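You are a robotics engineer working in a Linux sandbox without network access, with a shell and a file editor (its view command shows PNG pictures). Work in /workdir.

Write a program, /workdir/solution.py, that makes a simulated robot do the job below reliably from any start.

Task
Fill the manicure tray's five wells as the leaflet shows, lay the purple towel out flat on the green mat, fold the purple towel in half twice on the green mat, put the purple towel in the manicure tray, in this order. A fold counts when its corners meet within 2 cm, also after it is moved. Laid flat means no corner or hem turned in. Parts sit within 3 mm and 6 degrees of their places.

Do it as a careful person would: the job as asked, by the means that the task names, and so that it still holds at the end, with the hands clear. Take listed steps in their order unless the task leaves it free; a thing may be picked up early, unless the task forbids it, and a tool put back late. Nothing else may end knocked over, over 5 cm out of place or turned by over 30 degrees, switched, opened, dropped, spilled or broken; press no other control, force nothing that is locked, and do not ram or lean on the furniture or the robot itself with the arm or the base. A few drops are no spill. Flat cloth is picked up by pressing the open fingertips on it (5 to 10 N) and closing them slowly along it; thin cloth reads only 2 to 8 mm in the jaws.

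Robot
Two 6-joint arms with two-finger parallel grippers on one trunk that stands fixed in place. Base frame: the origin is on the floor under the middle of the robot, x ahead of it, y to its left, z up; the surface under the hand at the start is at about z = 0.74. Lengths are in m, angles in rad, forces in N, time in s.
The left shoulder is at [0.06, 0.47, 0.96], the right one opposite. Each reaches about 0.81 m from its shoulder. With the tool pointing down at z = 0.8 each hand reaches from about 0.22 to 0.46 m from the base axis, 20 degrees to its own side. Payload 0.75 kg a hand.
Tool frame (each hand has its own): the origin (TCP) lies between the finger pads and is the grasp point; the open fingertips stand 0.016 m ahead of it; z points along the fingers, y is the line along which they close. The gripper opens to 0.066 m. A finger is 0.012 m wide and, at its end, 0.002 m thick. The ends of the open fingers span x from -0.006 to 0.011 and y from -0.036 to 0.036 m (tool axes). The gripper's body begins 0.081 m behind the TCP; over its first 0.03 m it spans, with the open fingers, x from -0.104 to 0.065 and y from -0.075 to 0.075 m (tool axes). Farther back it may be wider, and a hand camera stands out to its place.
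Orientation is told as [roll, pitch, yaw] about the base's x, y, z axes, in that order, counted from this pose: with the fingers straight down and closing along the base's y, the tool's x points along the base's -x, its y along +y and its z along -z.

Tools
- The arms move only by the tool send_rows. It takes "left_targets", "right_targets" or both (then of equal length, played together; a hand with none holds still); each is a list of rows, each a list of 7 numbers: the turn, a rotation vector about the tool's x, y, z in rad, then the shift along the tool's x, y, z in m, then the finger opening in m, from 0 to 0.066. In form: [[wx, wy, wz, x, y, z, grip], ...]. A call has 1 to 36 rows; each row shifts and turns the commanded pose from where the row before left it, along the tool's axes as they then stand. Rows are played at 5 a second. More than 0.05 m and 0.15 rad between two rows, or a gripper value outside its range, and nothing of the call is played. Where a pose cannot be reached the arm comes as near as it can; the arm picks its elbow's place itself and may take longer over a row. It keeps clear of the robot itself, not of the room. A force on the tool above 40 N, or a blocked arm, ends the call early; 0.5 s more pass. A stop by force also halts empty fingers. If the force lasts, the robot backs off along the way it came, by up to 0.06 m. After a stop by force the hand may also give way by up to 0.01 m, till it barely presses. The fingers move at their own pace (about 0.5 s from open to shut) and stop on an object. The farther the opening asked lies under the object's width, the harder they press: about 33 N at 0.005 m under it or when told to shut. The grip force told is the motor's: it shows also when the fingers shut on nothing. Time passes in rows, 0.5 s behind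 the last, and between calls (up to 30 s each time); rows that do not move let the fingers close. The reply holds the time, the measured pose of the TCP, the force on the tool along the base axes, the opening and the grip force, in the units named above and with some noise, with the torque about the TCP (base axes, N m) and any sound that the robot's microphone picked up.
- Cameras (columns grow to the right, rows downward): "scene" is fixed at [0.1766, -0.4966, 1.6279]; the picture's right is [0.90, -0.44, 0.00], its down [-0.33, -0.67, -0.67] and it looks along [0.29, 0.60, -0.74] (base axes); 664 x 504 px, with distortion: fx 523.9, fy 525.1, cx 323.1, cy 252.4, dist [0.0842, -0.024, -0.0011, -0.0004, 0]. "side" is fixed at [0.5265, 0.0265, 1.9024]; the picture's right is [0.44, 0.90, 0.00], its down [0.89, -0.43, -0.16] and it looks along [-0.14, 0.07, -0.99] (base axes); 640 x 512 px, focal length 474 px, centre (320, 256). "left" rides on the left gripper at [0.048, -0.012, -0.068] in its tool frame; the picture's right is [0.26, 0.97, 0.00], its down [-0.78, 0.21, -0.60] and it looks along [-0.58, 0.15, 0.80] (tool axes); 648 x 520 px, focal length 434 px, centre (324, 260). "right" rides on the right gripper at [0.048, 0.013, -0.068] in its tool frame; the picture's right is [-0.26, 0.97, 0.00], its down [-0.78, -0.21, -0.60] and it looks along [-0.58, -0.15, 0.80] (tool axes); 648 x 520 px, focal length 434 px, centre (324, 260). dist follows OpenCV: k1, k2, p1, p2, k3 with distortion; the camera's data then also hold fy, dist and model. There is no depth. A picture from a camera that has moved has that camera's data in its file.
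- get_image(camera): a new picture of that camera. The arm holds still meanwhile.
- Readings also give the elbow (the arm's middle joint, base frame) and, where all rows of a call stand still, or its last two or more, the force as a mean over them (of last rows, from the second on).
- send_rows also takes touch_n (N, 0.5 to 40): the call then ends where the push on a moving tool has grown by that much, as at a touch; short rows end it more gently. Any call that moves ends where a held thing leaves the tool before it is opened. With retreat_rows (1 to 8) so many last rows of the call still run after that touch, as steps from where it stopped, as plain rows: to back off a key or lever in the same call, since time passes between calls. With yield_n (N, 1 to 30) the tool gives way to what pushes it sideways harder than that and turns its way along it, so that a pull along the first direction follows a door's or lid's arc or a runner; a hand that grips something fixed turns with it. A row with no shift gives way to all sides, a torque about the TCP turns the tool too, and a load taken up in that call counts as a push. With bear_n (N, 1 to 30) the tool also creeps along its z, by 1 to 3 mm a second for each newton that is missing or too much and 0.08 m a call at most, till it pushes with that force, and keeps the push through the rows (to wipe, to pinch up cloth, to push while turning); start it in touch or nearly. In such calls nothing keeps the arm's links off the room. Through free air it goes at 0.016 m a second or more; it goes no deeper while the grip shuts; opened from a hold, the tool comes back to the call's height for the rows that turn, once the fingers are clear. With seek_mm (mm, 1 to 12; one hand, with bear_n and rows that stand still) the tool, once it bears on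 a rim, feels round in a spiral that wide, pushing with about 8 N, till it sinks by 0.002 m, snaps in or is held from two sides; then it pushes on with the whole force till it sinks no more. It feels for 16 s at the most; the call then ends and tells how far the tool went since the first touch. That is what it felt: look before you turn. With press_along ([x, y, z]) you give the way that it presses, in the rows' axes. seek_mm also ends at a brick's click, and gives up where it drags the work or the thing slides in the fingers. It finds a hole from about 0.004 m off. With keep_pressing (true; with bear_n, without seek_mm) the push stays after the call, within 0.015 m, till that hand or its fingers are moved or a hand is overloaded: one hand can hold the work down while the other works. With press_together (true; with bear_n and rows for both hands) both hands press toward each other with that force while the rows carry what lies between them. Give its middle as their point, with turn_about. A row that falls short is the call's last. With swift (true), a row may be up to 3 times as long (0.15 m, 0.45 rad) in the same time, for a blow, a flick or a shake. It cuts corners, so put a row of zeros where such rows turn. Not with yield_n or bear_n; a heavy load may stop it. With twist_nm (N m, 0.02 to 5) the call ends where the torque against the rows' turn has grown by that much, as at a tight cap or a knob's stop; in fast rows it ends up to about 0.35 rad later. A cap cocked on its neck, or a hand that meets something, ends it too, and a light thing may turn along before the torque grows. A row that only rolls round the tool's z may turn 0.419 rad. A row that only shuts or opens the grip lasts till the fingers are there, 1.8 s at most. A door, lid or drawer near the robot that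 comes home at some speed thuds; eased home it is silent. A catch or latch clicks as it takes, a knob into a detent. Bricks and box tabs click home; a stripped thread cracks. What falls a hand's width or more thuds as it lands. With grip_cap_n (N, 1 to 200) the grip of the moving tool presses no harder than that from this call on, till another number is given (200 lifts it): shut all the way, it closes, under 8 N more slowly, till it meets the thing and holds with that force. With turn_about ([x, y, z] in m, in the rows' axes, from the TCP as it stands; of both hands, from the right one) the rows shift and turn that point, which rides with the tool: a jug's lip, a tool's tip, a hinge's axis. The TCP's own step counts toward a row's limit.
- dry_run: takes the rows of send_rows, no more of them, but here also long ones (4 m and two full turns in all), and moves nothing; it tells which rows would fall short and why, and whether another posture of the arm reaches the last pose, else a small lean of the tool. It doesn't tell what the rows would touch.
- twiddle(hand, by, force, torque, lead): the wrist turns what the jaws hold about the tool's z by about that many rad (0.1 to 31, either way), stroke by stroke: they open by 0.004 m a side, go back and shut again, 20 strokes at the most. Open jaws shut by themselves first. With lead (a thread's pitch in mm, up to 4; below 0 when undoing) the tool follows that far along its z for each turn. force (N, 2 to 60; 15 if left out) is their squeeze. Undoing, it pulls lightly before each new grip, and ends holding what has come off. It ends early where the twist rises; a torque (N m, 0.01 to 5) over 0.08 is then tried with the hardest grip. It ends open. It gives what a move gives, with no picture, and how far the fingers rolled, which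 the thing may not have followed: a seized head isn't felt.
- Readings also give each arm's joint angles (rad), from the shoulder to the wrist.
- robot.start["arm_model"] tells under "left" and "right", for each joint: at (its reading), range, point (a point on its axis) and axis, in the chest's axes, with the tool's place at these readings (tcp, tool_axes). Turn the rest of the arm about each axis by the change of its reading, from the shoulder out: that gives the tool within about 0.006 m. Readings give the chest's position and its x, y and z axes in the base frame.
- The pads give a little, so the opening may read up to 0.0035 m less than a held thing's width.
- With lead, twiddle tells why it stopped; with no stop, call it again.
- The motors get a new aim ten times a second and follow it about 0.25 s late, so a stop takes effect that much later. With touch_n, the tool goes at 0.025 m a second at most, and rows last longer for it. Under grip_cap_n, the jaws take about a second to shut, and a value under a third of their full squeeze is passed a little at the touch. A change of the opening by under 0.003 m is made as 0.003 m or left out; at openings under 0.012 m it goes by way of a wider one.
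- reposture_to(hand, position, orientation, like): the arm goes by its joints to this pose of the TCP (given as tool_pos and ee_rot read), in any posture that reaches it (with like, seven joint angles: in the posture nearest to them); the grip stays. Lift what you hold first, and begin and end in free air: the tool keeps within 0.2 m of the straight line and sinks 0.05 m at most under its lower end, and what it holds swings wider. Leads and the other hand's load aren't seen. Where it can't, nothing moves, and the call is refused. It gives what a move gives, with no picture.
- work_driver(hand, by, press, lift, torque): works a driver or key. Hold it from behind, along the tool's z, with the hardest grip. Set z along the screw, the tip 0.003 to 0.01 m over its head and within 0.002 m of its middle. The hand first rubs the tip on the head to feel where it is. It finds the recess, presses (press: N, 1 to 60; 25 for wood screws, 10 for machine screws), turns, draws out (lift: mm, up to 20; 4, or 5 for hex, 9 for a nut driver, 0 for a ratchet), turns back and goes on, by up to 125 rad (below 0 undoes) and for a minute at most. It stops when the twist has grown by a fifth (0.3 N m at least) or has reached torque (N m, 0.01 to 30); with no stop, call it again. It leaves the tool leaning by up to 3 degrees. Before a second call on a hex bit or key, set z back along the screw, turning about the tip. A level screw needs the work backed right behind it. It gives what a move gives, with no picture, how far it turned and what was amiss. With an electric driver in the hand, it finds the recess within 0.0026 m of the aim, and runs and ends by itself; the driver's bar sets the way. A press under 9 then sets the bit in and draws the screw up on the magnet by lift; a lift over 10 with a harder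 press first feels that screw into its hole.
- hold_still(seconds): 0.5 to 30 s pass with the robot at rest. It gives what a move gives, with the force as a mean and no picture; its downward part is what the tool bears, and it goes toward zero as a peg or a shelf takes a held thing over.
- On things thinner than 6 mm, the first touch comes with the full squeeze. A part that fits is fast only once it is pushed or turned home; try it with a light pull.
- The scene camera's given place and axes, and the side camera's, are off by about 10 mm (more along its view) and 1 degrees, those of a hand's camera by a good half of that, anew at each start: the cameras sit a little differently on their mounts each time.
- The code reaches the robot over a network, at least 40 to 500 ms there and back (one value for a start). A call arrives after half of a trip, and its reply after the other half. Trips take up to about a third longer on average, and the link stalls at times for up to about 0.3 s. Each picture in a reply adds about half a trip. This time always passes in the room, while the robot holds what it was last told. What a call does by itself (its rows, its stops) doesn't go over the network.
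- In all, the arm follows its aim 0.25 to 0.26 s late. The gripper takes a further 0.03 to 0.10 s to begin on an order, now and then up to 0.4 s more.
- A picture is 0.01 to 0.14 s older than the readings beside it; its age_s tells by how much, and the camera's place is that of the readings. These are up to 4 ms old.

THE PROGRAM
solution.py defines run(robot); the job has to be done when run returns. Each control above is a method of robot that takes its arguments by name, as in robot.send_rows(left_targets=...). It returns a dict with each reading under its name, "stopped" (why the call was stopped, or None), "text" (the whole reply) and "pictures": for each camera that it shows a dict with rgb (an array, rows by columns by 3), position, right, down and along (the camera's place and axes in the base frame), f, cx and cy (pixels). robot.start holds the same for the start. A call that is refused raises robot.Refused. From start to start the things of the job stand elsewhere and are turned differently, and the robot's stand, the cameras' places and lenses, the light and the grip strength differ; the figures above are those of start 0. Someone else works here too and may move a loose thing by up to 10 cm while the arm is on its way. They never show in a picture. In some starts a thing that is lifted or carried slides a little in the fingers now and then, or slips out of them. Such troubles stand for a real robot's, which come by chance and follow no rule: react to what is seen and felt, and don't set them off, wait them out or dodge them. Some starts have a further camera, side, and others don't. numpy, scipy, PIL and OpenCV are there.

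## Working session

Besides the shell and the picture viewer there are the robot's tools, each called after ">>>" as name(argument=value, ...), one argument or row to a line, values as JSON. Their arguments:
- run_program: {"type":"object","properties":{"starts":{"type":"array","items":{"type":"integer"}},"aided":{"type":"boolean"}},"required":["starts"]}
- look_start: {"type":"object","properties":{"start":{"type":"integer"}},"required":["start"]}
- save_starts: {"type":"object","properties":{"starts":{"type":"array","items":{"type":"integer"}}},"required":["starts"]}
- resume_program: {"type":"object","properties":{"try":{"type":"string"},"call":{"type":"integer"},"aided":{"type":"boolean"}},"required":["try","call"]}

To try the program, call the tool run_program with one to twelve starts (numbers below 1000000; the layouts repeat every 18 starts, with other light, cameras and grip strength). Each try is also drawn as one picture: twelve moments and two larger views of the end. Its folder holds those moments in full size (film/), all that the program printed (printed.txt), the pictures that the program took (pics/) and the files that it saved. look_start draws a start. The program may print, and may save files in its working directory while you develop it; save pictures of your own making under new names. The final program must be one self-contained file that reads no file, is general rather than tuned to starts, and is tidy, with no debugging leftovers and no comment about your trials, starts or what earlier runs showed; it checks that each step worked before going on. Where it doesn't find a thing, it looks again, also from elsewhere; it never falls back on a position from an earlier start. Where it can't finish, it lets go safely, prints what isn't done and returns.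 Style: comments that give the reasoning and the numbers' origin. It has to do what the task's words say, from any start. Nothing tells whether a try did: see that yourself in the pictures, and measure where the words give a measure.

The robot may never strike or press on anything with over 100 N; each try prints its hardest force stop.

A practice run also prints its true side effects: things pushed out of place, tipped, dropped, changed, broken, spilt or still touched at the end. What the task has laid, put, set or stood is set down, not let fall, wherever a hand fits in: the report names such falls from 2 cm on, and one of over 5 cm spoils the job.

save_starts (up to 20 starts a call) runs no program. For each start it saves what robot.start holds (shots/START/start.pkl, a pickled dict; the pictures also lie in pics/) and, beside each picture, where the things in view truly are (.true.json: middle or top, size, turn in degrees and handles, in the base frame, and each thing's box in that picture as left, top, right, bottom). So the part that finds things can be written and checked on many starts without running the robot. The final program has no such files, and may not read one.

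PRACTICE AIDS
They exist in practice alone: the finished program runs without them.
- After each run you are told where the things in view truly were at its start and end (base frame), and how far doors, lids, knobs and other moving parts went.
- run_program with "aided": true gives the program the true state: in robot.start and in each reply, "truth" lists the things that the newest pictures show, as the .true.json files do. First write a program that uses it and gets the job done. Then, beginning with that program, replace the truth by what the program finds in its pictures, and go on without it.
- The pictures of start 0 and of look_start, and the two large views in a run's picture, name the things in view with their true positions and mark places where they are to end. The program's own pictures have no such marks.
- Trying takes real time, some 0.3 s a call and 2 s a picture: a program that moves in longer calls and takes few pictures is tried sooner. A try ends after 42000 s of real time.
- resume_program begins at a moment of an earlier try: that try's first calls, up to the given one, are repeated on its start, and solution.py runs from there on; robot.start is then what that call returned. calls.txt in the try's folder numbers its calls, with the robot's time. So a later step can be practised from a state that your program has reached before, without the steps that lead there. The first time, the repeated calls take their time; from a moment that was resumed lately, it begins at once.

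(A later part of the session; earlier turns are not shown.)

```bash
cd /workdir; for d in runs/065*; do echo $d; grep "oblong\|corners \| w [0-9]\|RESULT \(fold2\|even\|stow\)\|##" $d/notes.txt | cut -d' ' -f3- | sed 's/RESULT //' | cut -c1-130 | awk '{ if ($2=="w") printf " w%s",$3; else printf "\n%s",$0 }'; echo; done
```

```text
runs/065_start11

v32] hold [0.8] w 33.9 [26.1  0.4 62.2] miss [ 1.7 -1.1 -3.9  0.   0.1 -0.7] err [ 0.6  0.6 -2.1] yaw 1 tilt 0/0
v34] hold [0.81] w 33.9 [26.1  0.2 62.1] miss [-1.3  4.5  1.8 -0.5  0.1 -2.8] err [ 0.6  0.8 -2.7] yaw 1 tilt 0/1
v36] hold [0.82] w 33.9 [26.6  0.3 62. ] miss [ 2.4  6.1  5.  -1.1 -0.1 -2. ] err [ 0.2  1.2 -2.6] yaw 0 tilt 1/1
v44] hold [0.91] w 24.2 [39.9  1.  65.3] miss [10.4  5.8  1.  -0.7  0.6 -5. ] err [ 0.2  0.6 -1. ] yaw -3 tilt 1/0
v46] hold [0.82] w 24.2 [39.7  0.9 65.3] miss [-4.9  3.3  5.6 -0.5 -1.3 -2.5] err [ 0.5  1.1 -1.5] yaw -3 tilt 0/2
v48] hold [0.88] w 24.2 [40.1  0.6 64.2] miss [-10.   -1.5  -3.5   0.1  -1.3  -2.5] err [ 0.7  0.9 -0.9] yaw -3 tilt 0/0
v56] hold [0.94] w 43.3 [-13.4   0.4  33.7] miss [ 2.3  3.8 -5.  -0.3 -0.2 -1.5] err [-0.  -0.  -0.2] yaw -10 tilt 0/0
v58] hold [0.89] w 43.3 [-13.2   0.2  34. ] miss [-0.8  3.4 -2.1 -0.8  0.6  0.2] err [ 0.2  0.4 -0.2] yaw -11 tilt 0/0
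v60] hold [0.0] w 43.3 [-13.2   0.1  34.2] miss [-1.3 -1.6  4.4 -0.5 -0.2 -3.8] err [ 0.2  0.8 -0.4] yaw -11 tilt 0/0
v69] hold [0.82] w 13.4 [-22.9  -0.4  49.1] miss [-0.4 -1.6  4.4  0.1 -0.6 -0.5] err [-0.6  1.2  0.1] yaw 0 tilt 0/1
v71] hold [0.82] w 13.4 [-22.8  -0.5  48.9] miss [ 2.   2.4  3.9 -0.5  0.6  0.3] err [-0.5  1.5 -0.1] yaw 0 tilt 0/0
v73] hold [0.89] w 13.4 [-23.1  -0.5  49.4] miss [-0.5  2.9 -7.  -1.  -0.7 -3.9] err [-0.   0.8 -0.6] yaw -0 tilt 0/0
v82] hold [0.98] w 14.3 [25.2 -0.5 54.2] miss [-5.6  3.7 -2.4 -0.2  0.3 -0.2] err [ 0.4 -0.1 -1.9] yaw 4 tilt 0/1
v88] hold [0.91] w 13.2 [34.4  0.8 52.2] miss [ 3.5 -4.3  2.  -0.6  0.3 -0.7] err [-1.   0.7 -0.8] yaw 0 tilt 0/1
v90] hold [0.83] w 13.2 [33.9  1.2 55.7] miss [-7.1  2.5 -1.   0.3  0.3  0.8] err [-0.3  1.2 -1.5] yaw 0 tilt 4/1
v92] hold [0.91] w 13.2 [34.6 -0.7 49.7] miss [ 4.6 20.5 -7.7 -3.9 -2.7 -9.1] err [ 0.3  0.7 -1.2] yaw 1 tilt 4/10
v94] hold [0.86] w 13.2 [34.5 -0.3 50.2] miss [-0.5  1.3  3.9 -0.   0.3 -0. ] err [-0.2  0.8 -0.3] yaw 1 tilt 0/4
v96] hold [0.9] w 13.2 [35.  -0.4 50.2] miss [ 1.9 13.9  1.2 -1.8  0.6 -8.9] err [-0.3  0.9 -0.4] yaw 1 tilt 1/3
v98] hold [0.99] w 13.4 [34.  -0.3 50.6] miss [-2.7  6.4  1.3  0.1  0.6 -3.5] err [ 0.   0.8 -1.2] yaw 1 tilt 0/1
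v128] oblong [144.5 390.  138.3 396.9] gap [-8. 13.]
v134] oblong [152.3 192.2 151.3 201.8] gap [-6.3  2.4]
v134] fold2 A 10,1 B 6,18 B-A 5,-4 SPREAD 19 | 8,14,6 -2,12,12 5,0,19 11,18,25 | 152,7 152,199 0,202 turn 3
v137] corners 6,0,16 11,16,28 -3,12,11 w8.8 w8.6 w8.6
v143] oblong [181.2 170.5 141.2 205.9] gap [-14.6  12.6]
v143] stow A 90,1 B 10,11 B-A -36,-10 SPREAD 90 | 87,19,9 -3,18,12 1,3,16 10,14,23 | 175,47 158,217 17,205 turn 12
v146] corners 0,2,18 10,14,25 8,18,14 1,3,12
v156] ## Done: the wells are filled, and the towel lies folded in the tray.
runs/065_start14

v32] hold [0.82] w 34.1 [-35.4  -0.5  53.5] miss [ 7.8  0.   0.8  0.   0.1 -1.1] err [-0.2  0.5 -2. ] yaw 0 tilt 0/0
v34] hold [0.85] w 34.1 [-35.1  -0.1  52.8] miss [-3.1  1.9 -5.9 -0.9  0.4  0.9] err [ 0.5  0.3 -1.6] yaw 1 tilt 0/0
v36] hold [0.96] w 33.9 [-35.4  -0.4  52.5] miss [-4.9 -1.   3.  -0.7  0.4 -2. ] err [-0.   1.  -2.4] yaw 0 tilt 0/0
v44] hold [1.0] w 24.2 [-31.6   0.3  61.1] miss [-6.6  6.3 -1.6  1.2 -1.5 -2.1] err [-0.  -0.5 -0.6] yaw -1 tilt 0/2
v50] hold [1.0] w 24.0 [39.3 -0.5 62.2] miss [ 4.6 -1.1  0.7 -0.1 -0.  -1.6] err [-1.   0.  -0.3] yaw 0 tilt 1/1
v52] hold [0.97] w 24.0 [39.6 -1.  62. ] miss [-1.9 -2.5 -0.3  0.3  1.2  0.3] err [-1.1  0.2 -0.4] yaw 0 tilt 0/0
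v54] hold [0.96] w 24.2 [44.7 -1.3 56.8] miss [-2.6  9.   8.2 -1.9  0.3 -3.7] err [-1.7  0.3  0.2] yaw 1 tilt 5/6
v62] hold [0.96] w 43.6 [24.3  0.1 28.4] miss [ 0.1 -1.8 -1.5 -0.5  0.3 -0. ] err [ 0.9  0.5 -0.2] yaw 55 tilt 0/0
v64] hold [0.95] w 43.6 [25.2  0.6 28.8] miss [-2.9 -2.5 -3.5  0.1 -0.4  1.2] err [ 1.3  0.8 -0.1] yaw 54 tilt 0/0
v66] hold [1.0] w 43.6 [23.9  0.3 28.9] miss [-0.9 -1.4  4.8  1.4 -0.3 -2.9] err [ 1.3  0.8 -0.3] yaw 55 tilt 1/0
v74] hold [0.89] w 14.3 [-28.    0.3  44.5] miss [ 5.5 -0.2 -1.4 -2.2  1.1 -1. ] err [-0.8  0.5  1.2] yaw 1 tilt 1/2
v76] hold [0.89] w 14.3 [-28.    0.1  44.4] miss [ 1.9 -0.8 -3.4  0.5 -1.   2.4] err [-0.7  0.7  0.7] yaw 1 tilt 0/1
v78] hold [0.95] w 14.1 [-28.9   0.2  44.2] miss [-4.7  3.6  1.9 -0.2 -0.3 -4.6] err [-0.1  0.4  0.2] yaw 1 tilt 0/0
v86] hold [0.95] w 13.6 [24.5  0.7 52.8] miss [-5.5  7.2 -2.1  0.1  0.5 -2.4] err [ 0.  -0.2 -1.5] yaw 2 tilt 1/1
v92] hold [0.92] w 13.9 [30.7 -0.4 52.3] miss [ 5.5 -0.8  2.2 -1.3  1.  -0.5] err [-0.3  0.8 -0.9] yaw -2 tilt 1/1
v94] hold [0.93] w 13.9 [30.9  0.7 52.6] miss [ 3.7  3.2  3.9  0.4  0.7 -0.3] err [-0.2  0.5 -1.1] yaw -2 tilt 0/1
v96] hold [0.97] w 13.9 [30.7 -1.1 52.1] miss [-3.1  5.5 -5.8  0.2 -0.8 -2.9] err [-1.2 -0.6 -0.6] yaw -1 tilt 0/1
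v128] oblong [144.2 382.6 147.9 396. ] gap [-15.7  15.6]
v134] oblong [146.1 174.7 148.8 200.1] gap [-9.8  8.4]
v134] fold2 A 3,1 B 1,15 B-A 6,3 SPREAD 15 | 1,7,6 -2,6,11 4,1,16 6,16,24 | 146,3 147,178 -1,200 turn 1
v137] corners 6,17,25 4,0,16 -2,5,8 w9.7 w9.7 w9.7
v144] oblong [149.3 180.7 147.9 200.9] gap [-8.2  4.4]
v144] stow A 5,5 B -8,13 B-A 7,-4 SPREAD 16 | 6,17,9 1,12,13 15,3,19 6,17,30 | 147,28 147,209 -1,201 turn 2
v147] corners 1,10,14 14,1,22 6,16,32
v157] ## Done: the wells are filled, and the towel lies folded in the tray.
runs/065_start17

v32] hold [0.99] w 33.8 [-10.4  -1.1  63. ] miss [ 1.9 -2.   0.1 -0.2  0.6  0. ] err [ 0.5 -0.1 -0.7] yaw 0 tilt 0/0
v34] hold [0.99] w 33.8 [-10.8  -0.8  63. ] miss [-1.3 -2.3  2.9  0.1  0.8  1.3] err [ 0.  -0.  -1.8] yaw -0 tilt 0/0
v36] hold [0.94] w 33.8 [-10.6  -0.8  62.8] miss [-0.5 -0.4  3.9 -1.3  0.5 -2.2] err [ 0.4  0.4 -2.1] yaw -0 tilt 0/0
v44] hold [1.0] w 24.1 [17.3  0.  70.7] miss [ 0.7 -2.4 -2.2  0.6 -1.  -0.1] err [-0.2 -0.3 -1.2] yaw -0 tilt 1/0
v50] hold [0.98] w 24.1 [-10.   -0.8  71.4] miss [ 1.2 -1.1 -1.2 -0.8  0.4 -0.4] err [-0.4  0.3 -1.4] yaw 0 tilt 0/1
v52] hold [0.95] w 24.1 [-10.   -0.9  71.1] miss [-3.3 -1.5 -0.4  0.   0.1 -0.8] err [-0.4  0.7 -0.9] yaw 0 tilt 0/1
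v54] hold [0.87] w 24.1 [-10.   -0.9  70.8] miss [-2.4  3.5  1.1  1.  -0.7 -2.5] err [ 1.1  0.2 -1.3] yaw 0 tilt 0/0
v62] hold [0.98] w 43.8 [-11.7  -1.5  33.1] miss [ 2.2 -4.5  3.4  0.6  0.9  2.9] err [-0.5 -0.3  0. ] yaw -159 tilt 0/0
v64] hold [0.97] w 43.8 [-11.   -1.5  33.2] miss [-2.3 -3.5 -1.8  1.3 -0.6 -0.4] err [ 0.4 -0.8  0.5] yaw -158 tilt 0/0
v66] hold [0.93] w 43.8 [-11.5  -1.6  32.6] miss [ 1.5 -0.5 -5.1 -1.8 -0.4 -3.5] err [-0.1 -0.4 -0.1] yaw -159 tilt 0/0
v74] hold [0.84] w 13.0 [-8.1 -1.1 55.6] miss [ 4.1  0.6  4.7  0.1  0.1 -0.2] err [0.3 0.1 0.3] yaw 1 tilt 0/0
v76] hold [0.86] w 13.0 [-8.2 -1.2 55.3] miss [-1.  -4.2 -2.9  0.7 -0.7  1.6] err [ 0.2  0.7 -0.3] yaw 2 tilt 0/0
v78] hold [0.88] w 13.0 [-8.1 -1.5 55.6] miss [-5.8  8.8 -0.2 -0.9  0.3 -4.1] err [ 0.1  0.2 -0.2] yaw 2 tilt 1/0
v86] hold [0.98] w 14.2 [25.7 -0.3 53.6] miss [-1.4  4.5 -2.3  0.6 -1.5 -0.4] err [ 0.4 -0.7 -1.2] yaw -1 tilt 1/1
v92] hold [0.95] w 13.0 [12.5 -0.9 58.5] miss [-1.2  4.1 -1.5 -0.1  0.2 -1.6] err [ 0.2  0.9 -1.2] yaw 3 tilt 1/1
v94] hold [0.91] w 13.0 [12.9 -0.4 58. ] miss [  7.6 -14.7   3.5   2.4   1.8   2.6] err [-0.5  0.6 -1.2] yaw 2 tilt 1/0
v96] hold [0.95] w 13.0 [14.4 -1.3 57.1] miss [ 1.3  0.7 -3.  -1.9  0.7 -2.7] err [ 0.8  0.8 -0.8] yaw 3 tilt 1/2
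v118] ## towel: the move was stopped: stopped in row 4 (left hand): the held thing left the tool; the commanded pose is now the me
v146] oblong [145.4 391.2 145.  396.2] gap [-12.4  10.2]
v150] oblong [150.6 190.3 148.4 203.3] gap [-4.2  3.8]
v150] fold2 A 6,2 B 3,15 B-A -5,3 SPREAD 15 | 9,8,6 3,6,12 -1,2,24 2,17,26 | 151,6 149,196 1,203 turn 1
v153] corners 2,19,26 -2,5,16 3,20,20 w7.0
v154] ## towel: not all of its layers are in the fingers
v180] oblong [136.3 395.9 144.2 395.6] gap [-3.2  8.3]
v186] oblong [139.7 192.3 151.  203.5] gap [-4.   5.2]
v186] fold2 A 6,-1 B 6,17 B-A -2,2 SPREAD 18 | 7,7,6 1,8,11 -1,1,24 5,18,29 | 139,8 145,201 -6,203 turn -1
v189] corners -1,1,20 5,20,29 6,20,20 -1,5,14 w7.4
v189] ## towel: not all of its layers are in the fingers
v189] ## Not done: laying out, folding and putting away the towel (the towel could not be folded neatly and put in the tray).
runs/065_start28

v32] hold [0.9] w 33.7 [-26.6   0.4  56.8] miss [ 7.4 -3.1  2.  -0.3  1.2  0.5] err [-0.3  1.4 -1.7] yaw -0 tilt 0/0
v34] hold [0.92] w 33.7 [-26.6   0.3  56.7] miss [-0.8  5.4  5.  -0.7  0.8 -0.4] err [-0.3  1.2 -2. ] yaw -0 tilt 0/0
v36] hold [0.99] w 33.7 [-26.3   0.3  56.4] miss [-2.1  1.1  3.4 -0.4 -0.6 -1.5] err [-0.6  0.6 -2.6] yaw -0 tilt 0/0
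v44] hold [1.0] w 24.1 [-29.8  -0.1  61.1] miss [-4.   0.6  4.9 -1.1 -0.6 -0.3] err [-0.1 -0.4 -1.3] yaw -1 tilt 0/1
v50] hold [0.88] w 24.0 [40.9 -0.3 63.3] miss [ 4.6  0.5  2.2 -0.7  1.5  0.4] err [-0.7  1.  -1.1] yaw 0 tilt 0/0
v52] hold [0.91] w 24.0 [44.1 -1.1 63.3] miss [-0.2 -2.6  0.3  0.1  0.3 -0.7] err [-1.3  0.5 -1.1] yaw -0 tilt 2/0
v54] hold [0.93] w 24.0 [42.4 -0.5 61.1] miss [-1.8 -5.1 -2.8  2.4  0.7 -1.3] err [-1.   0.4 -0. ] yaw 1 tilt 0/1
v62] hold [1.0] w 43.7 [-13.1  -0.1  32.2] miss [ 4.8 -0.6  3.3 -0.1  1.1  0.4] err [-1.1  0.4 -0.3] yaw 74 tilt 0/0
v64] hold [0.98] w 43.7 [-13.   -0.1  32. ] miss [-0.8 -5.1 -0.6  0.4 -0.7  1. ] err [-0.5  0.7 -0.8] yaw 75 tilt 0/0
v66] hold [1.0] w 43.7 [-12.6   0.1  31.9] miss [-3.5  1.8 -1.6 -0.7  0.2 -3.1] err [-0.   0.8 -0.6] yaw 75 tilt 0/0
v76] hold [0.83] w 14.2 [-23.1  -0.3  49.4] miss [ 2.6 -1.3 -1.   0.   0.8 -0.3] err [-0.3  1.1  0.3] yaw -5 tilt 0/0
v78] hold [0.84] w 14.2 [-23.3  -0.4  49.2] miss [-1.2  7.6  2.5  0.9  1.9 -0.3] err [-0.5  0.5  0.4] yaw -4 tilt 0/0
v80] hold [0.97] w 14.2 [-23.2  -0.6  49.9] miss [ 2.9 -1.5 -0.1  0.9  0.1 -4. ] err [-1.   1.  -0.5] yaw -4 tilt 0/0
v86] hold [0.83] w 14.0 [30.   0.9 52.8] miss [ 3.8  0.7 -1.4  0.9  2.  -0.5] err [-0.3  1.  -0.1] yaw 1 tilt 4/4
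v88] hold [0.82] w 14.0 [29.7  0.9 52.3] miss [ 0.2 -7.   3.3  2.5 -0.8  5.1] err [-0.4  0.8 -0.5] yaw 0 tilt 0/1
v90] hold [0.94] w 13.9 [30.7  0.3 51.6] miss [-3.2  0.8 -1.2 -2.2 -1.5 -4.1] err [-0.8  1.2 -0.7] yaw 2 tilt 1/2
v99] hold [0.96] w 14.0 [28.6 -1.9 51.2] miss [-1.7 -1.3 -3.2  1.3 -0.   1. ] err [ 0.7 -0.7 -1.8] yaw 1 tilt 1/2
v105] hold [0.92] w 13.8 [31.1  0.6 53.1] miss [ 2.2 -2.7 -2.3  0.1  0.1  0.3] err [-0.8  1.  -1. ] yaw 1 tilt 1/1
v107] hold [0.93] w 13.8 [31.3  1.2 53.4] miss [-2.4  2.4  8.9 -0.4  3.3  0.5] err [-0.7  0.6 -0.9] yaw 1 tilt 0/1
v109] hold [0.95] w 13.9 [31.1  1.  52.8] miss [-6.   1.5 -2.2 -1.3 -0.1 -2.9] err [-0.8  0.4 -0.5] yaw 1 tilt 1/1
v141] oblong [134.3 385.3 144.  395.3] gap [-8.4 14.7]
v145] oblong [143.5 187.3 147.4 204.1] gap [-6.1  4.1]
v145] fold2 A 9,2 B 2,16 B-A 1,1 SPREAD 16 | 7,7,6 -2,6,15 3,-1,20 4,15,28 | 143,8 145,195 -2,204 turn 2
v148] corners 4,15,25 3,-1,16 -3,6,11 w9.4 w9.4 w9.2
v155] oblong [142.2 176.7 144.  205. ] gap [-5.   5.1]
v155] stow A 8,7 B -5,14 B-A -2,-1 SPREAD 15 | 9,13,13 1,7,21 5,2,26 0,16,34 | 139,28 142,205 -2,205 turn 3
v158] corners 0,6,19 5,0,25 0,14,34
v168] ## Done: the wells are filled, and the towel lies folded in the tray.
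runs/065_start32

v32] hold [0.92] w 34.1 [-34.7  -1.2  53.1] miss [ 4.9 -4.6  3.5  0.3  1.7  2. ] err [ 0.7  1.6 -0.6] yaw -0 tilt 0/0
v34] hold [0.89] w 34.1 [-33.5  -0.5  51.8] miss [-3.7  4.2  3.9 -0.4 -0.1 -1.7] err [ 1.   1.7 -2. ] yaw -0 tilt 0/0
v36] hold [0.99] w 34.1 [-32.9  -0.9  51.4] miss [-2.2 -0.4  0.9  1.  -1.4 -2. ] err [ 1.   1.6 -1.9] yaw 0 tilt 0/0
v44] hold [0.98] w 24.2 [-30.4   0.8  62.3] miss [ 1.4  1.7 -5.7 -1.5 -0.9 -1.6] err [-0.2 -0.9 -1.7] yaw 1 tilt 1/0
v50] hold [0.99] w 24.2 [43.  -0.7 63.1] miss [ 8.1 -2.9 -0.6  0.9  2.7  1.8] err [ 0.4  0.2 -1.1] yaw -0 tilt 1/1
v52] hold [0.97] w 24.2 [41.9 -1.1 62. ] miss [-5.2  3.   2.9 -0.9  1.9 -0.9] err [-0.3  0.3 -0.7] yaw -0 tilt 0/1
v54] hold [0.97] w 24.2 [40.2 -0.5 62.8] miss [-1.8 -8.3 -5.   1.2 -2.2  4.3] err [ 0.3  0.7 -1.1] yaw 0 tilt 1/3
v56] hold [0.98] w 24.2 [40.1 -0.6 62.7] miss [-6.1 15.   3.8 -0.3 -0.8 -9.2] err [ 0.3  0.1 -0.8] yaw -0 tilt 1/3
v58] hold [0.92] w 24.2 [39.  -0.4 63.1] miss [ 1.6 -0.2  5.9 -0.3  2.9  1.1] err [ 0.6 -0.1 -0.9] yaw -1 tilt 1/2
v60] hold [0.92] w 24.2 [38.9 -0.6 63.1] miss [ -4.4  25.3   1.1  -1.6   0.5 -14.2] err [ 0.1 -0.1 -1. ] yaw -0 tilt 2/3
v62] hold [0.91] w 24.2 [33.4  0.  67.2] miss [-1.7 -6.4 -2.1  1.5 -2.2  1.2] err [ 0.4  0.4 -1.3] yaw -0 tilt 6/7
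v64] hold [1.0] w 24.2 [28.1 -0.4 63.7] miss [  4.9  20.1   0.2  -1.8  -0.5 -12.9] err [ 0.8  1.6 -0.9] yaw -2 tilt 2/2
v66] hold [0.97] w 24.2 [39.5 -0.1 62.5] miss [-5.  13.4 -1.2 -0.2 -0.2 -4.2] err [ 0.1  0.  -0.6] yaw -1 tilt 6/6
v68] hold [0.92] w 24.2 [38.1 -0.5 61.3] miss [ 11.5 -50.    2.1   0.9   0.2  20.3] err [-0.5  0.  -1.5] yaw -1 tilt 3/3
v70] hold [0.99] w 24.2 [37.2 -0.  61.5] miss [-1.3 -6.6  2.4  0.6  0.5  3. ] err [-0.1  0.  -0.8] yaw -0 tilt 0/1
v72] hold [0.99] w 24.2 [37.5 -0.1 61.8] miss [ 1.9 10.4  0.8  0.1  0.4 -6. ] err [-0.6 -0.2 -1.4] yaw -0 tilt 1/1
v74] hold [0.95] w 24.2 [37.2  0.4 62. ] miss [-1.8 11.6 -0.9  0.8 -0.2 -8.8] err [ 0.   0.3 -1.4] yaw -0 tilt 1/2
v76] hold [0.97] w 24.2 [37.2  0.2 61.7] miss [-0.5 -2.3  0.1 -0.2 -1.1 -3.4] err [-0.1  0.5 -1.4] yaw -0 tilt 0/1
v76] ## nail buffer: it did not go down into its well
v78] hold [1.0] w 24.2 [35.8 -0.2 62.3] miss [-1.9  6.5  4.6  0.4 -0.2 -2.1] err [ 0.  -0.2 -1.8] yaw -1 tilt 1/3
v84] hold [1.0] w 24.2 [40.9 -0.7 63.5] miss [1.7 2.9 4.3 0.4 1.4 0.1] err [ 0.3  0.6 -0.4] yaw 0 tilt 0/0
v86] hold [0.96] w 24.2 [40.6 -0.5 62.7] miss [-0.7 -3.4  1.7 -0.4  1.1  0.4] err [-0.1  0.6 -0.6] yaw -0 tilt 0/1
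v88] hold [0.95] w 24.2 [41.7 -0.3 60.7] miss [ 2.1  8.7  1.8 -1.5 -0.6 -2.6] err [-0.8  0.  -0.4] yaw -0 tilt 0/2
v96] hold [0.86] w 43.6 [25.7  0.7 28.8] miss [ 1.1  2.7 -1.2  1.2  0.8  1.4] err [ 0.8  1.8 -0.6] yaw 55 tilt 2/0
v98] hold [0.0] w 43.6 [24.7  0.1 28.3] miss [-16.8  -9.6   2.8   2.9  -0.    3.7] err [ 0.9  1.5 -0.6] yaw 55 tilt 1/1
v100] hold [0.0] w 43.6 [24.7  0.1 28.3] miss [-0.7  3.8  1.3 -1.3 -2.1 -3.7] err [ 1.4  1.4 -0.2] yaw 55 tilt 0/1
v108] hold [0.79] w 14.3 [28.3  0.3 51.8] miss [ 4.2 -5.1  1.   1.2  0.7  1. ] err [ 0.1  1.  -1.5] yaw -0 tilt 0/0
v110] hold [0.84] w 14.3 [29.6  0.6 51.9] miss [-2.9  0.8  4.8  0.8  2.3  3.3] err [-0.3  1.  -1. ] yaw -0 tilt 0/0
v112] hold [0.92] w 14.3 [29.3 -0.3 50.2] miss [ 2.7  1.5  2.9  0.1 -0.6 -2. ] err [-0.3 -0.  -0.3] yaw -1 tilt 0/1
v120] hold [1.0] w 14.1 [26.5  1.3 55.5] miss [-5.   1.6  2.3 -1.9  0.5  0. ] err [ 0.1 -0.3 -1. ] yaw 2 tilt 1/1
v126] hold [0.89] w 14.1 [35.7  0.3 45.3] miss [ 3.  -4.   5.1  0.8  2.2 -0.7] err [ 0.3  0.9 -1.5] yaw 0 tilt 0/1
v128] hold [0.97] w 14.1 [36.3  0.6 45.7] miss [ 1.7 -7.4  2.9  0.1  2.9  2.6] err [ 0.2  1.1 -1.3] yaw -1 tilt 0/1
v130] hold [0.97] w 14.1 [36.2  0.1 45. ] miss [ 0.3 10.  -1.7  0.   0.  -3.3] err [-0.3  0.3 -2.1] yaw -0 tilt 0/1
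v160] oblong [145.2 389.  146.9 390.7] gap [-8.7  9.9]
v166] oblong [146.2 191.8 147.3 199.2] gap [-4.7  1.5]
v166] fold2 A 1,0 B 8,16 B-A 4,1 SPREAD 18 | 0,6,6 -1,6,12 0,-1,21 8,15,28 | 146,2 147,194 -1,199 turn -1
v169] corners 0,-1,19 8,15,29 -1,-2,25 0,6,4 11,14,22 w8.6 w8.6 w8.6
v173] oblong [149.2 196.3 144.9 193.3] gap [-9.9  2.8]
v173] even A 4,1 B 2,12 B-A 7,-3 SPREAD 12 | 1,10,6 -3,10,11 5,1,15 7,13,30 | 149,-3 147,193 2,193 turn 5
v176] corners -5,9,11 4,-1,14 6,13,31 7,14,25 w9.7 w9.7 w9.7
v183] oblong [145.9 188.2 143.9 203.2] gap [-3.3  3.2]
v183] stow A 4,8 B 0,10 B-A 2,-7 SPREAD 16 | 3,16,9 0,8,13 4,0,14 3,10,29 | 145,14 145,202 1,203 turn -2
v186] corners 3,-2,16 3,8,32
v196] ## Done: the wells are filled, and the towel lies folded in the tray.
runs/065_start34

v32] hold [0.93] w 33.9 [32.2  0.2 57.6] miss [ 4.3 -1.5  1.1  0.5  0.5 -2. ] err [ 1.7  0.6 -1.1] yaw -1 tilt 0/0
v34] hold [0.99] w 33.9 [31.7  0.6 56.9] miss [ 2.4 -2.6 -0.   0.9  1.7  0.5] err [ 1.3  0.6 -1.2] yaw -1 tilt 0/0
v36] hold [0.91] w 33.9 [31.8  0.5 56.4] miss [-1.7  7.  -3.8 -2.1 -0.1 -2.7] err [ 1.4  1.6 -1.4] yaw -1 tilt 1/0
v44] hold [0.99] w 24.1 [-30.6  -1.   62.9] miss [-2.2  7.6  6.6 -3.4  0.5 -1.6] err [ 0.2 -0.5  0.8] yaw -0 tilt 1/2
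v50] hold [0.98] w 24.1 [38.4 -0.5 65. ] miss [ 5.6  4.7 -5.6 -0.8 -0.3  0.4] err [ 1.6  0.6 -0.9] yaw 0 tilt 0/0
v52] hold [0.9] w 24.1 [39.7 -0.6 64.9] miss [-3.2  1.8  0.5 -0.9  0.9 -1.2] err [2.1 0.9 1.5] yaw -0 tilt 0/0
v54] hold [0.94] w 24.1 [40.6 -0.7 62.4] miss [-3.8  3.1  2.4 -2.3  0.9 -2.4] err [ 0.7  0.7 -1. ] yaw -0 tilt 1/4
v62] hold [0.99] w 43.5 [-9.  -0.6 35.7] miss [ 7.5  1.7  1.4 -0.1  2.  -0.1] err [ 0.5 -0.1 -0. ] yaw 149 tilt 0/0
v64] hold [0.99] w 43.5 [-8.9 -0.8 35.5] miss [ 1.9  1.4 -0.1 -0.3  0.5 -0.5] err [ 0.5  0.3 -0.4] yaw 149 tilt 0/1
v66] hold [0.94] w 43.5 [-8.8 -0.9 35.4] miss [-2.1  0.2 -4.  -1.8 -0.2 -4. ] err [ 1.  -0.2  0.2] yaw 149 tilt 1/1
v74] hold [0.86] w 14.2 [12.4 -0.3 58.2] miss [ 0.2 -6.7 -1.3  0.3 -0.1  6. ] err [ 0.6  0.4 -0.3] yaw -1 tilt 0/1
v76] hold [0.87] w 14.2 [12.  -0.4 57.2] miss [ 0.4  5.9 -3.1  1.   0.2 -3.8] err [-0.3  0.5 -1.2] yaw -1 tilt 0/1
v78] hold [0.94] w 14.2 [12.1 -0.2 56.5] miss [ 0.3  8.2 -3.5 -0.3  0.  -2.4] err [ 0.  -0.2 -0.9] yaw -1 tilt 0/0
v87] hold [0.79] w 14.2 [-26.6   1.5  48.3] miss [-4.2  0.5  8.6 -0.9 -0.1 -0.7] err [ 1.1  0.5 -1.1] yaw 1 tilt 3/1
v93] hold [0.91] w 14.5 [24.   0.1 56.5] miss [ 7.1  4.8 -1.4 -0.4  1.7 -0. ] err [ 0.6  0.6 -1.4] yaw -0 tilt 1/1
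v95] hold [0.95] w 14.5 [24.  -0.1 56.3] miss [-2.1 -1.8 -0.8  1.2  0.4  0.5] err [-0.2  0.1 -1.2] yaw -0 tilt 0/1
v97] hold [0.94] w 14.5 [24.6 -0.4 55.6] miss [ 0.3  4.1 -0.1 -1.   0.  -2.9] err [-0.4  0.2 -0.7] yaw -0 tilt 0/1
v139] oblong [134.6 383.7 146.1 392.3] gap [-10.9  15.5]
v143] oblong [152.2 177.  151.5 218.7] gap [-8.1 16.9]
v143] fold2 A 2,-3 B 6,22 B-A 20,-15 SPREAD 33 | -16,27,6 -19,30,11 0,3,18 6,25,31 | 151,19 150,196 1,219 turn 10
v146] corners 1,2,16 -19,30,13 6,25,28 -16,27,4 -1,1,23
v146] ## towel: its corners do not meet
v190] oblong [130.2 382.8 146.1 392.6] gap [-11.1  19.2]
v194] oblong [146.2 194.  149.2 208.5] gap [-4.8  3.7]
v194] fold2 A 4,-1 B 6,17 B-A 8,-12 SPREAD 22 | 1,19,9 -3,21,15 3,0,16 9,17,32 | 146,8 148,202 -1,209 turn 5
v197] corners 3,0,14 10,17,28 -4,21,13 2,-1,20 12,19,17 w8.1 w8.1 w7.8
v199] oblong [149.3 187.8 145.2 173. ] gap [-6.1  5.7]
v199] even A 6,6 B -5,11 B-A 6,-26 SPREAD 35 | 2,27,7 -4,21,14 8,-7,9 3,4,24 | 149,1 147,189 3,173 turn 18
v202] corners 7,-8,13 -4,21,11 2,3,28
v202] ## towel: its corners do not meet
v250] oblong [147.1 384.2 146.  394.2] gap [-13.4  14.5]
v254] oblong [144.9 191.9 147.9 209. ] gap [-5.3  3.2]
v254] fold2 A 4,1 B 10,21 B-A 8,3 SPREAD 24 | 2,12,6 -2,11,13 2,4,20 12,25,38 | 145,8 146,200 -1,209 turn 4
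v257] corners 2,4,17 -2,12,10 17,26,19 12,25,35 1,3,23 2,13,4 w9.6 w9.6 w9.3
v259] oblong [149.1 192.3 145.7 174.9] gap [-8.5  2.6]
v259] even A 5,9 B 5,9 B-A 8,-12 SPREAD 21 | 2,24,6 -3,15,9 5,3,7 10,12,32 | 149,2 147,194 2,175 turn 13
v262] corners 4,2,8 9,12,31 w9.6 w9.3 w9.3
v269] oblong [152.4 186.4 146.6 207.3] gap [-6.5  3.6]
v269] stow A -1,10 B -1,11 B-A 8,-12 SPREAD 24 | -2,24,9 0,14,11 7,1,12 6,12,32 | 151,18 149,204 2,207 turn -12
v272] corners 7,0,13 -2,12,14 5,12,30 16,18,13
v272] ## towel: its corners have come apart in the tray
v272] ## Not done: laying out, folding and putting away the towel (the towel could not be folded neatly and put in the tray).
runs/065_start7

v32] hold [0.88] w 33.8 [-19.3  -0.3  59.5] miss [ 3.   0.5 -4.4 -0.3  0.3 -1. ] err [ 0.8 -0.3 -0.8] yaw 2 tilt 0/0
v34] hold [0.89] w 33.8 [-19.   -0.   59.3] miss [-2.3  1.4  3.8 -0.4 -0.1  0. ] err [ 0.3 -0.6 -1.2] yaw 2 tilt 0/0
v36] hold [0.96] w 33.8 [-18.8  -0.4  59.4] miss [-5.   5.2  4.2 -1.1  0.2 -2.8] err [ 0.9 -0.5 -1.7] yaw 2 tilt 0/0
v44] hold [1.0] w 24.0 [29.4 -0.3 66.5] miss [ 1.3  6.2 -1.6 -1.8  0.1 -1.4] err [ 0.7 -0.1 -1.1] yaw -0 tilt 0/0
v50] hold [0.93] w 24.0 [-23.6  -0.2  67.9] miss [ 2.1 -0.1 -1.3  0.8 -0.1 -0. ] err [ 0.4 -0.  -1.5] yaw 0 tilt 0/0
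v52] hold [0.95] w 24.0 [-23.3  -0.2  68.1] miss [ 1.4  4.8 -2.5 -0.4  0.3 -2.2] err [-0.2  0.3 -0.9] yaw -0 tilt 0/0
v54] hold [0.92] w 24.0 [-23.1  -0.5  67.8] miss [-6.1 -0.7  3.  -1.5  0.1 -2.2] err [ 0.5 -0.2 -1.5] yaw -0 tilt 0/0
v62] hold [0.98] w 43.4 [-9.8 -0.8 34.6] miss [ 1.1 -4.4  0.1  0.3 -0.6  1.6] err [ 0.6 -1.  -0.2] yaw 172 tilt 1/0
v64] hold [0.99] w 43.4 [-8.6 -0.5 33.6] miss [-7.1 -3.7  3.7  1.4  0.7  0.1] err [0.3 0.5 0.4] yaw 171 tilt 1/1
v66] hold [0.93] w 43.4 [-8.8 -0.4 33.6] miss [ 3.7 -1.2  5.1 -0.1  0.3 -4.2] err [ 0.3 -0.7  0.1] yaw 171 tilt 0/0
v74] hold [0.94] w 14.4 [-6.5 -1.1 53.4] miss [ 7.3  6.3  2.6 -0.2  0.6 -1. ] err [ 0.4  0.3 -0.6] yaw -1 tilt 0/1
v76] hold [0.89] w 14.4 [-6.4 -1.  53.6] miss [-0.5 -2.4 -2.2 -0.7 -1.3 -0.6] err [0.5 0.3 0.4] yaw -0 tilt 0/1
v78] hold [0.98] w 14.4 [-7.1 -0.8 53.4] miss [-4.4  2.2 -0.9 -1.6 -0.5 -3.6] err [ 0.3  0.4 -0.4] yaw -0 tilt 1/0
v86] hold [0.99] w 14.0 [-16.7  -0.6  51.6] miss [-3.2  1.5 -4.1  0.2 -1.1 -0.4] err [ 0.5  1.1 -0. ] yaw 3 tilt 0/2
v92] hold [0.98] w 14.0 [15.2 -0.6 57. ] miss [ 4.3  4.3 -1.3  0.3 -0.3 -0.6] err [ 0.2 -0.3 -1.1] yaw -0 tilt 1/1
v94] hold [0.98] w 14.0 [15.1 -0.5 56.6] miss [  3.4 -15.8   0.9   2.1  -0.1   3.8] err [-0.1  0.1 -0.3] yaw -1 tilt 1/1
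v96] hold [1.0] w 14.0 [16.  -0.4 56.3] miss [-2.   7.9  0.8 -1.9  1.  -3.6] err [ 0.2  0.1 -0.3] yaw 0 tilt 1/2
v132] oblong [144.2 390.4 139.3 401.9] gap [-8.2 12.8]
v138] oblong [142.5 196.5 149.5 205. ] gap [-7.9  3.6]
v138] fold2 A 9,-5 B 9,22 B-A 7,9 SPREAD 24 | 7,0,6 -2,5,7 5,1,26 14,23,28 | 143,-2 146,194 -3,205 turn 2
v141] corners -2,4,7 4,-2,26 13,23,29 7,-1,4 w9.6 w9.6 w9.6
v143] oblong [158.6 201.7 147.9 168.9] gap [-12.6   8.5]
v143] ## towel: it does not lie neatly folded
v169] oblong [125.7 384.1 145.3 397.8] gap [-6.4 16. ]
v173] oblong [142.3 190.5 147.1 208.2] gap [-6.1  2.2]
v173] fold2 A 9,2 B 7,16 B-A 2,0 SPREAD 17 | 8,11,6 -1,9,11 1,3,16 8,18,27 | 142,6 144,197 -2,208 turn 4
v176] corners 1,3,14 9,18,25 w9.0 w8.8 w8.8
v184] oblong [147.8 189.9 147.5 201.8] gap [-7.7  6. ]
v184] stow A 3,7 B 3,10 B-A 2,-5 SPREAD 14 | 1,16,9 -2,8,13 0,1,16 3,12,33 | 148,7 148,197 0,202 turn -6
v187] corners 0,0,18 3,12,30
v197] ## Done: the wells are filled, and the towel lies folded in the tray.
```

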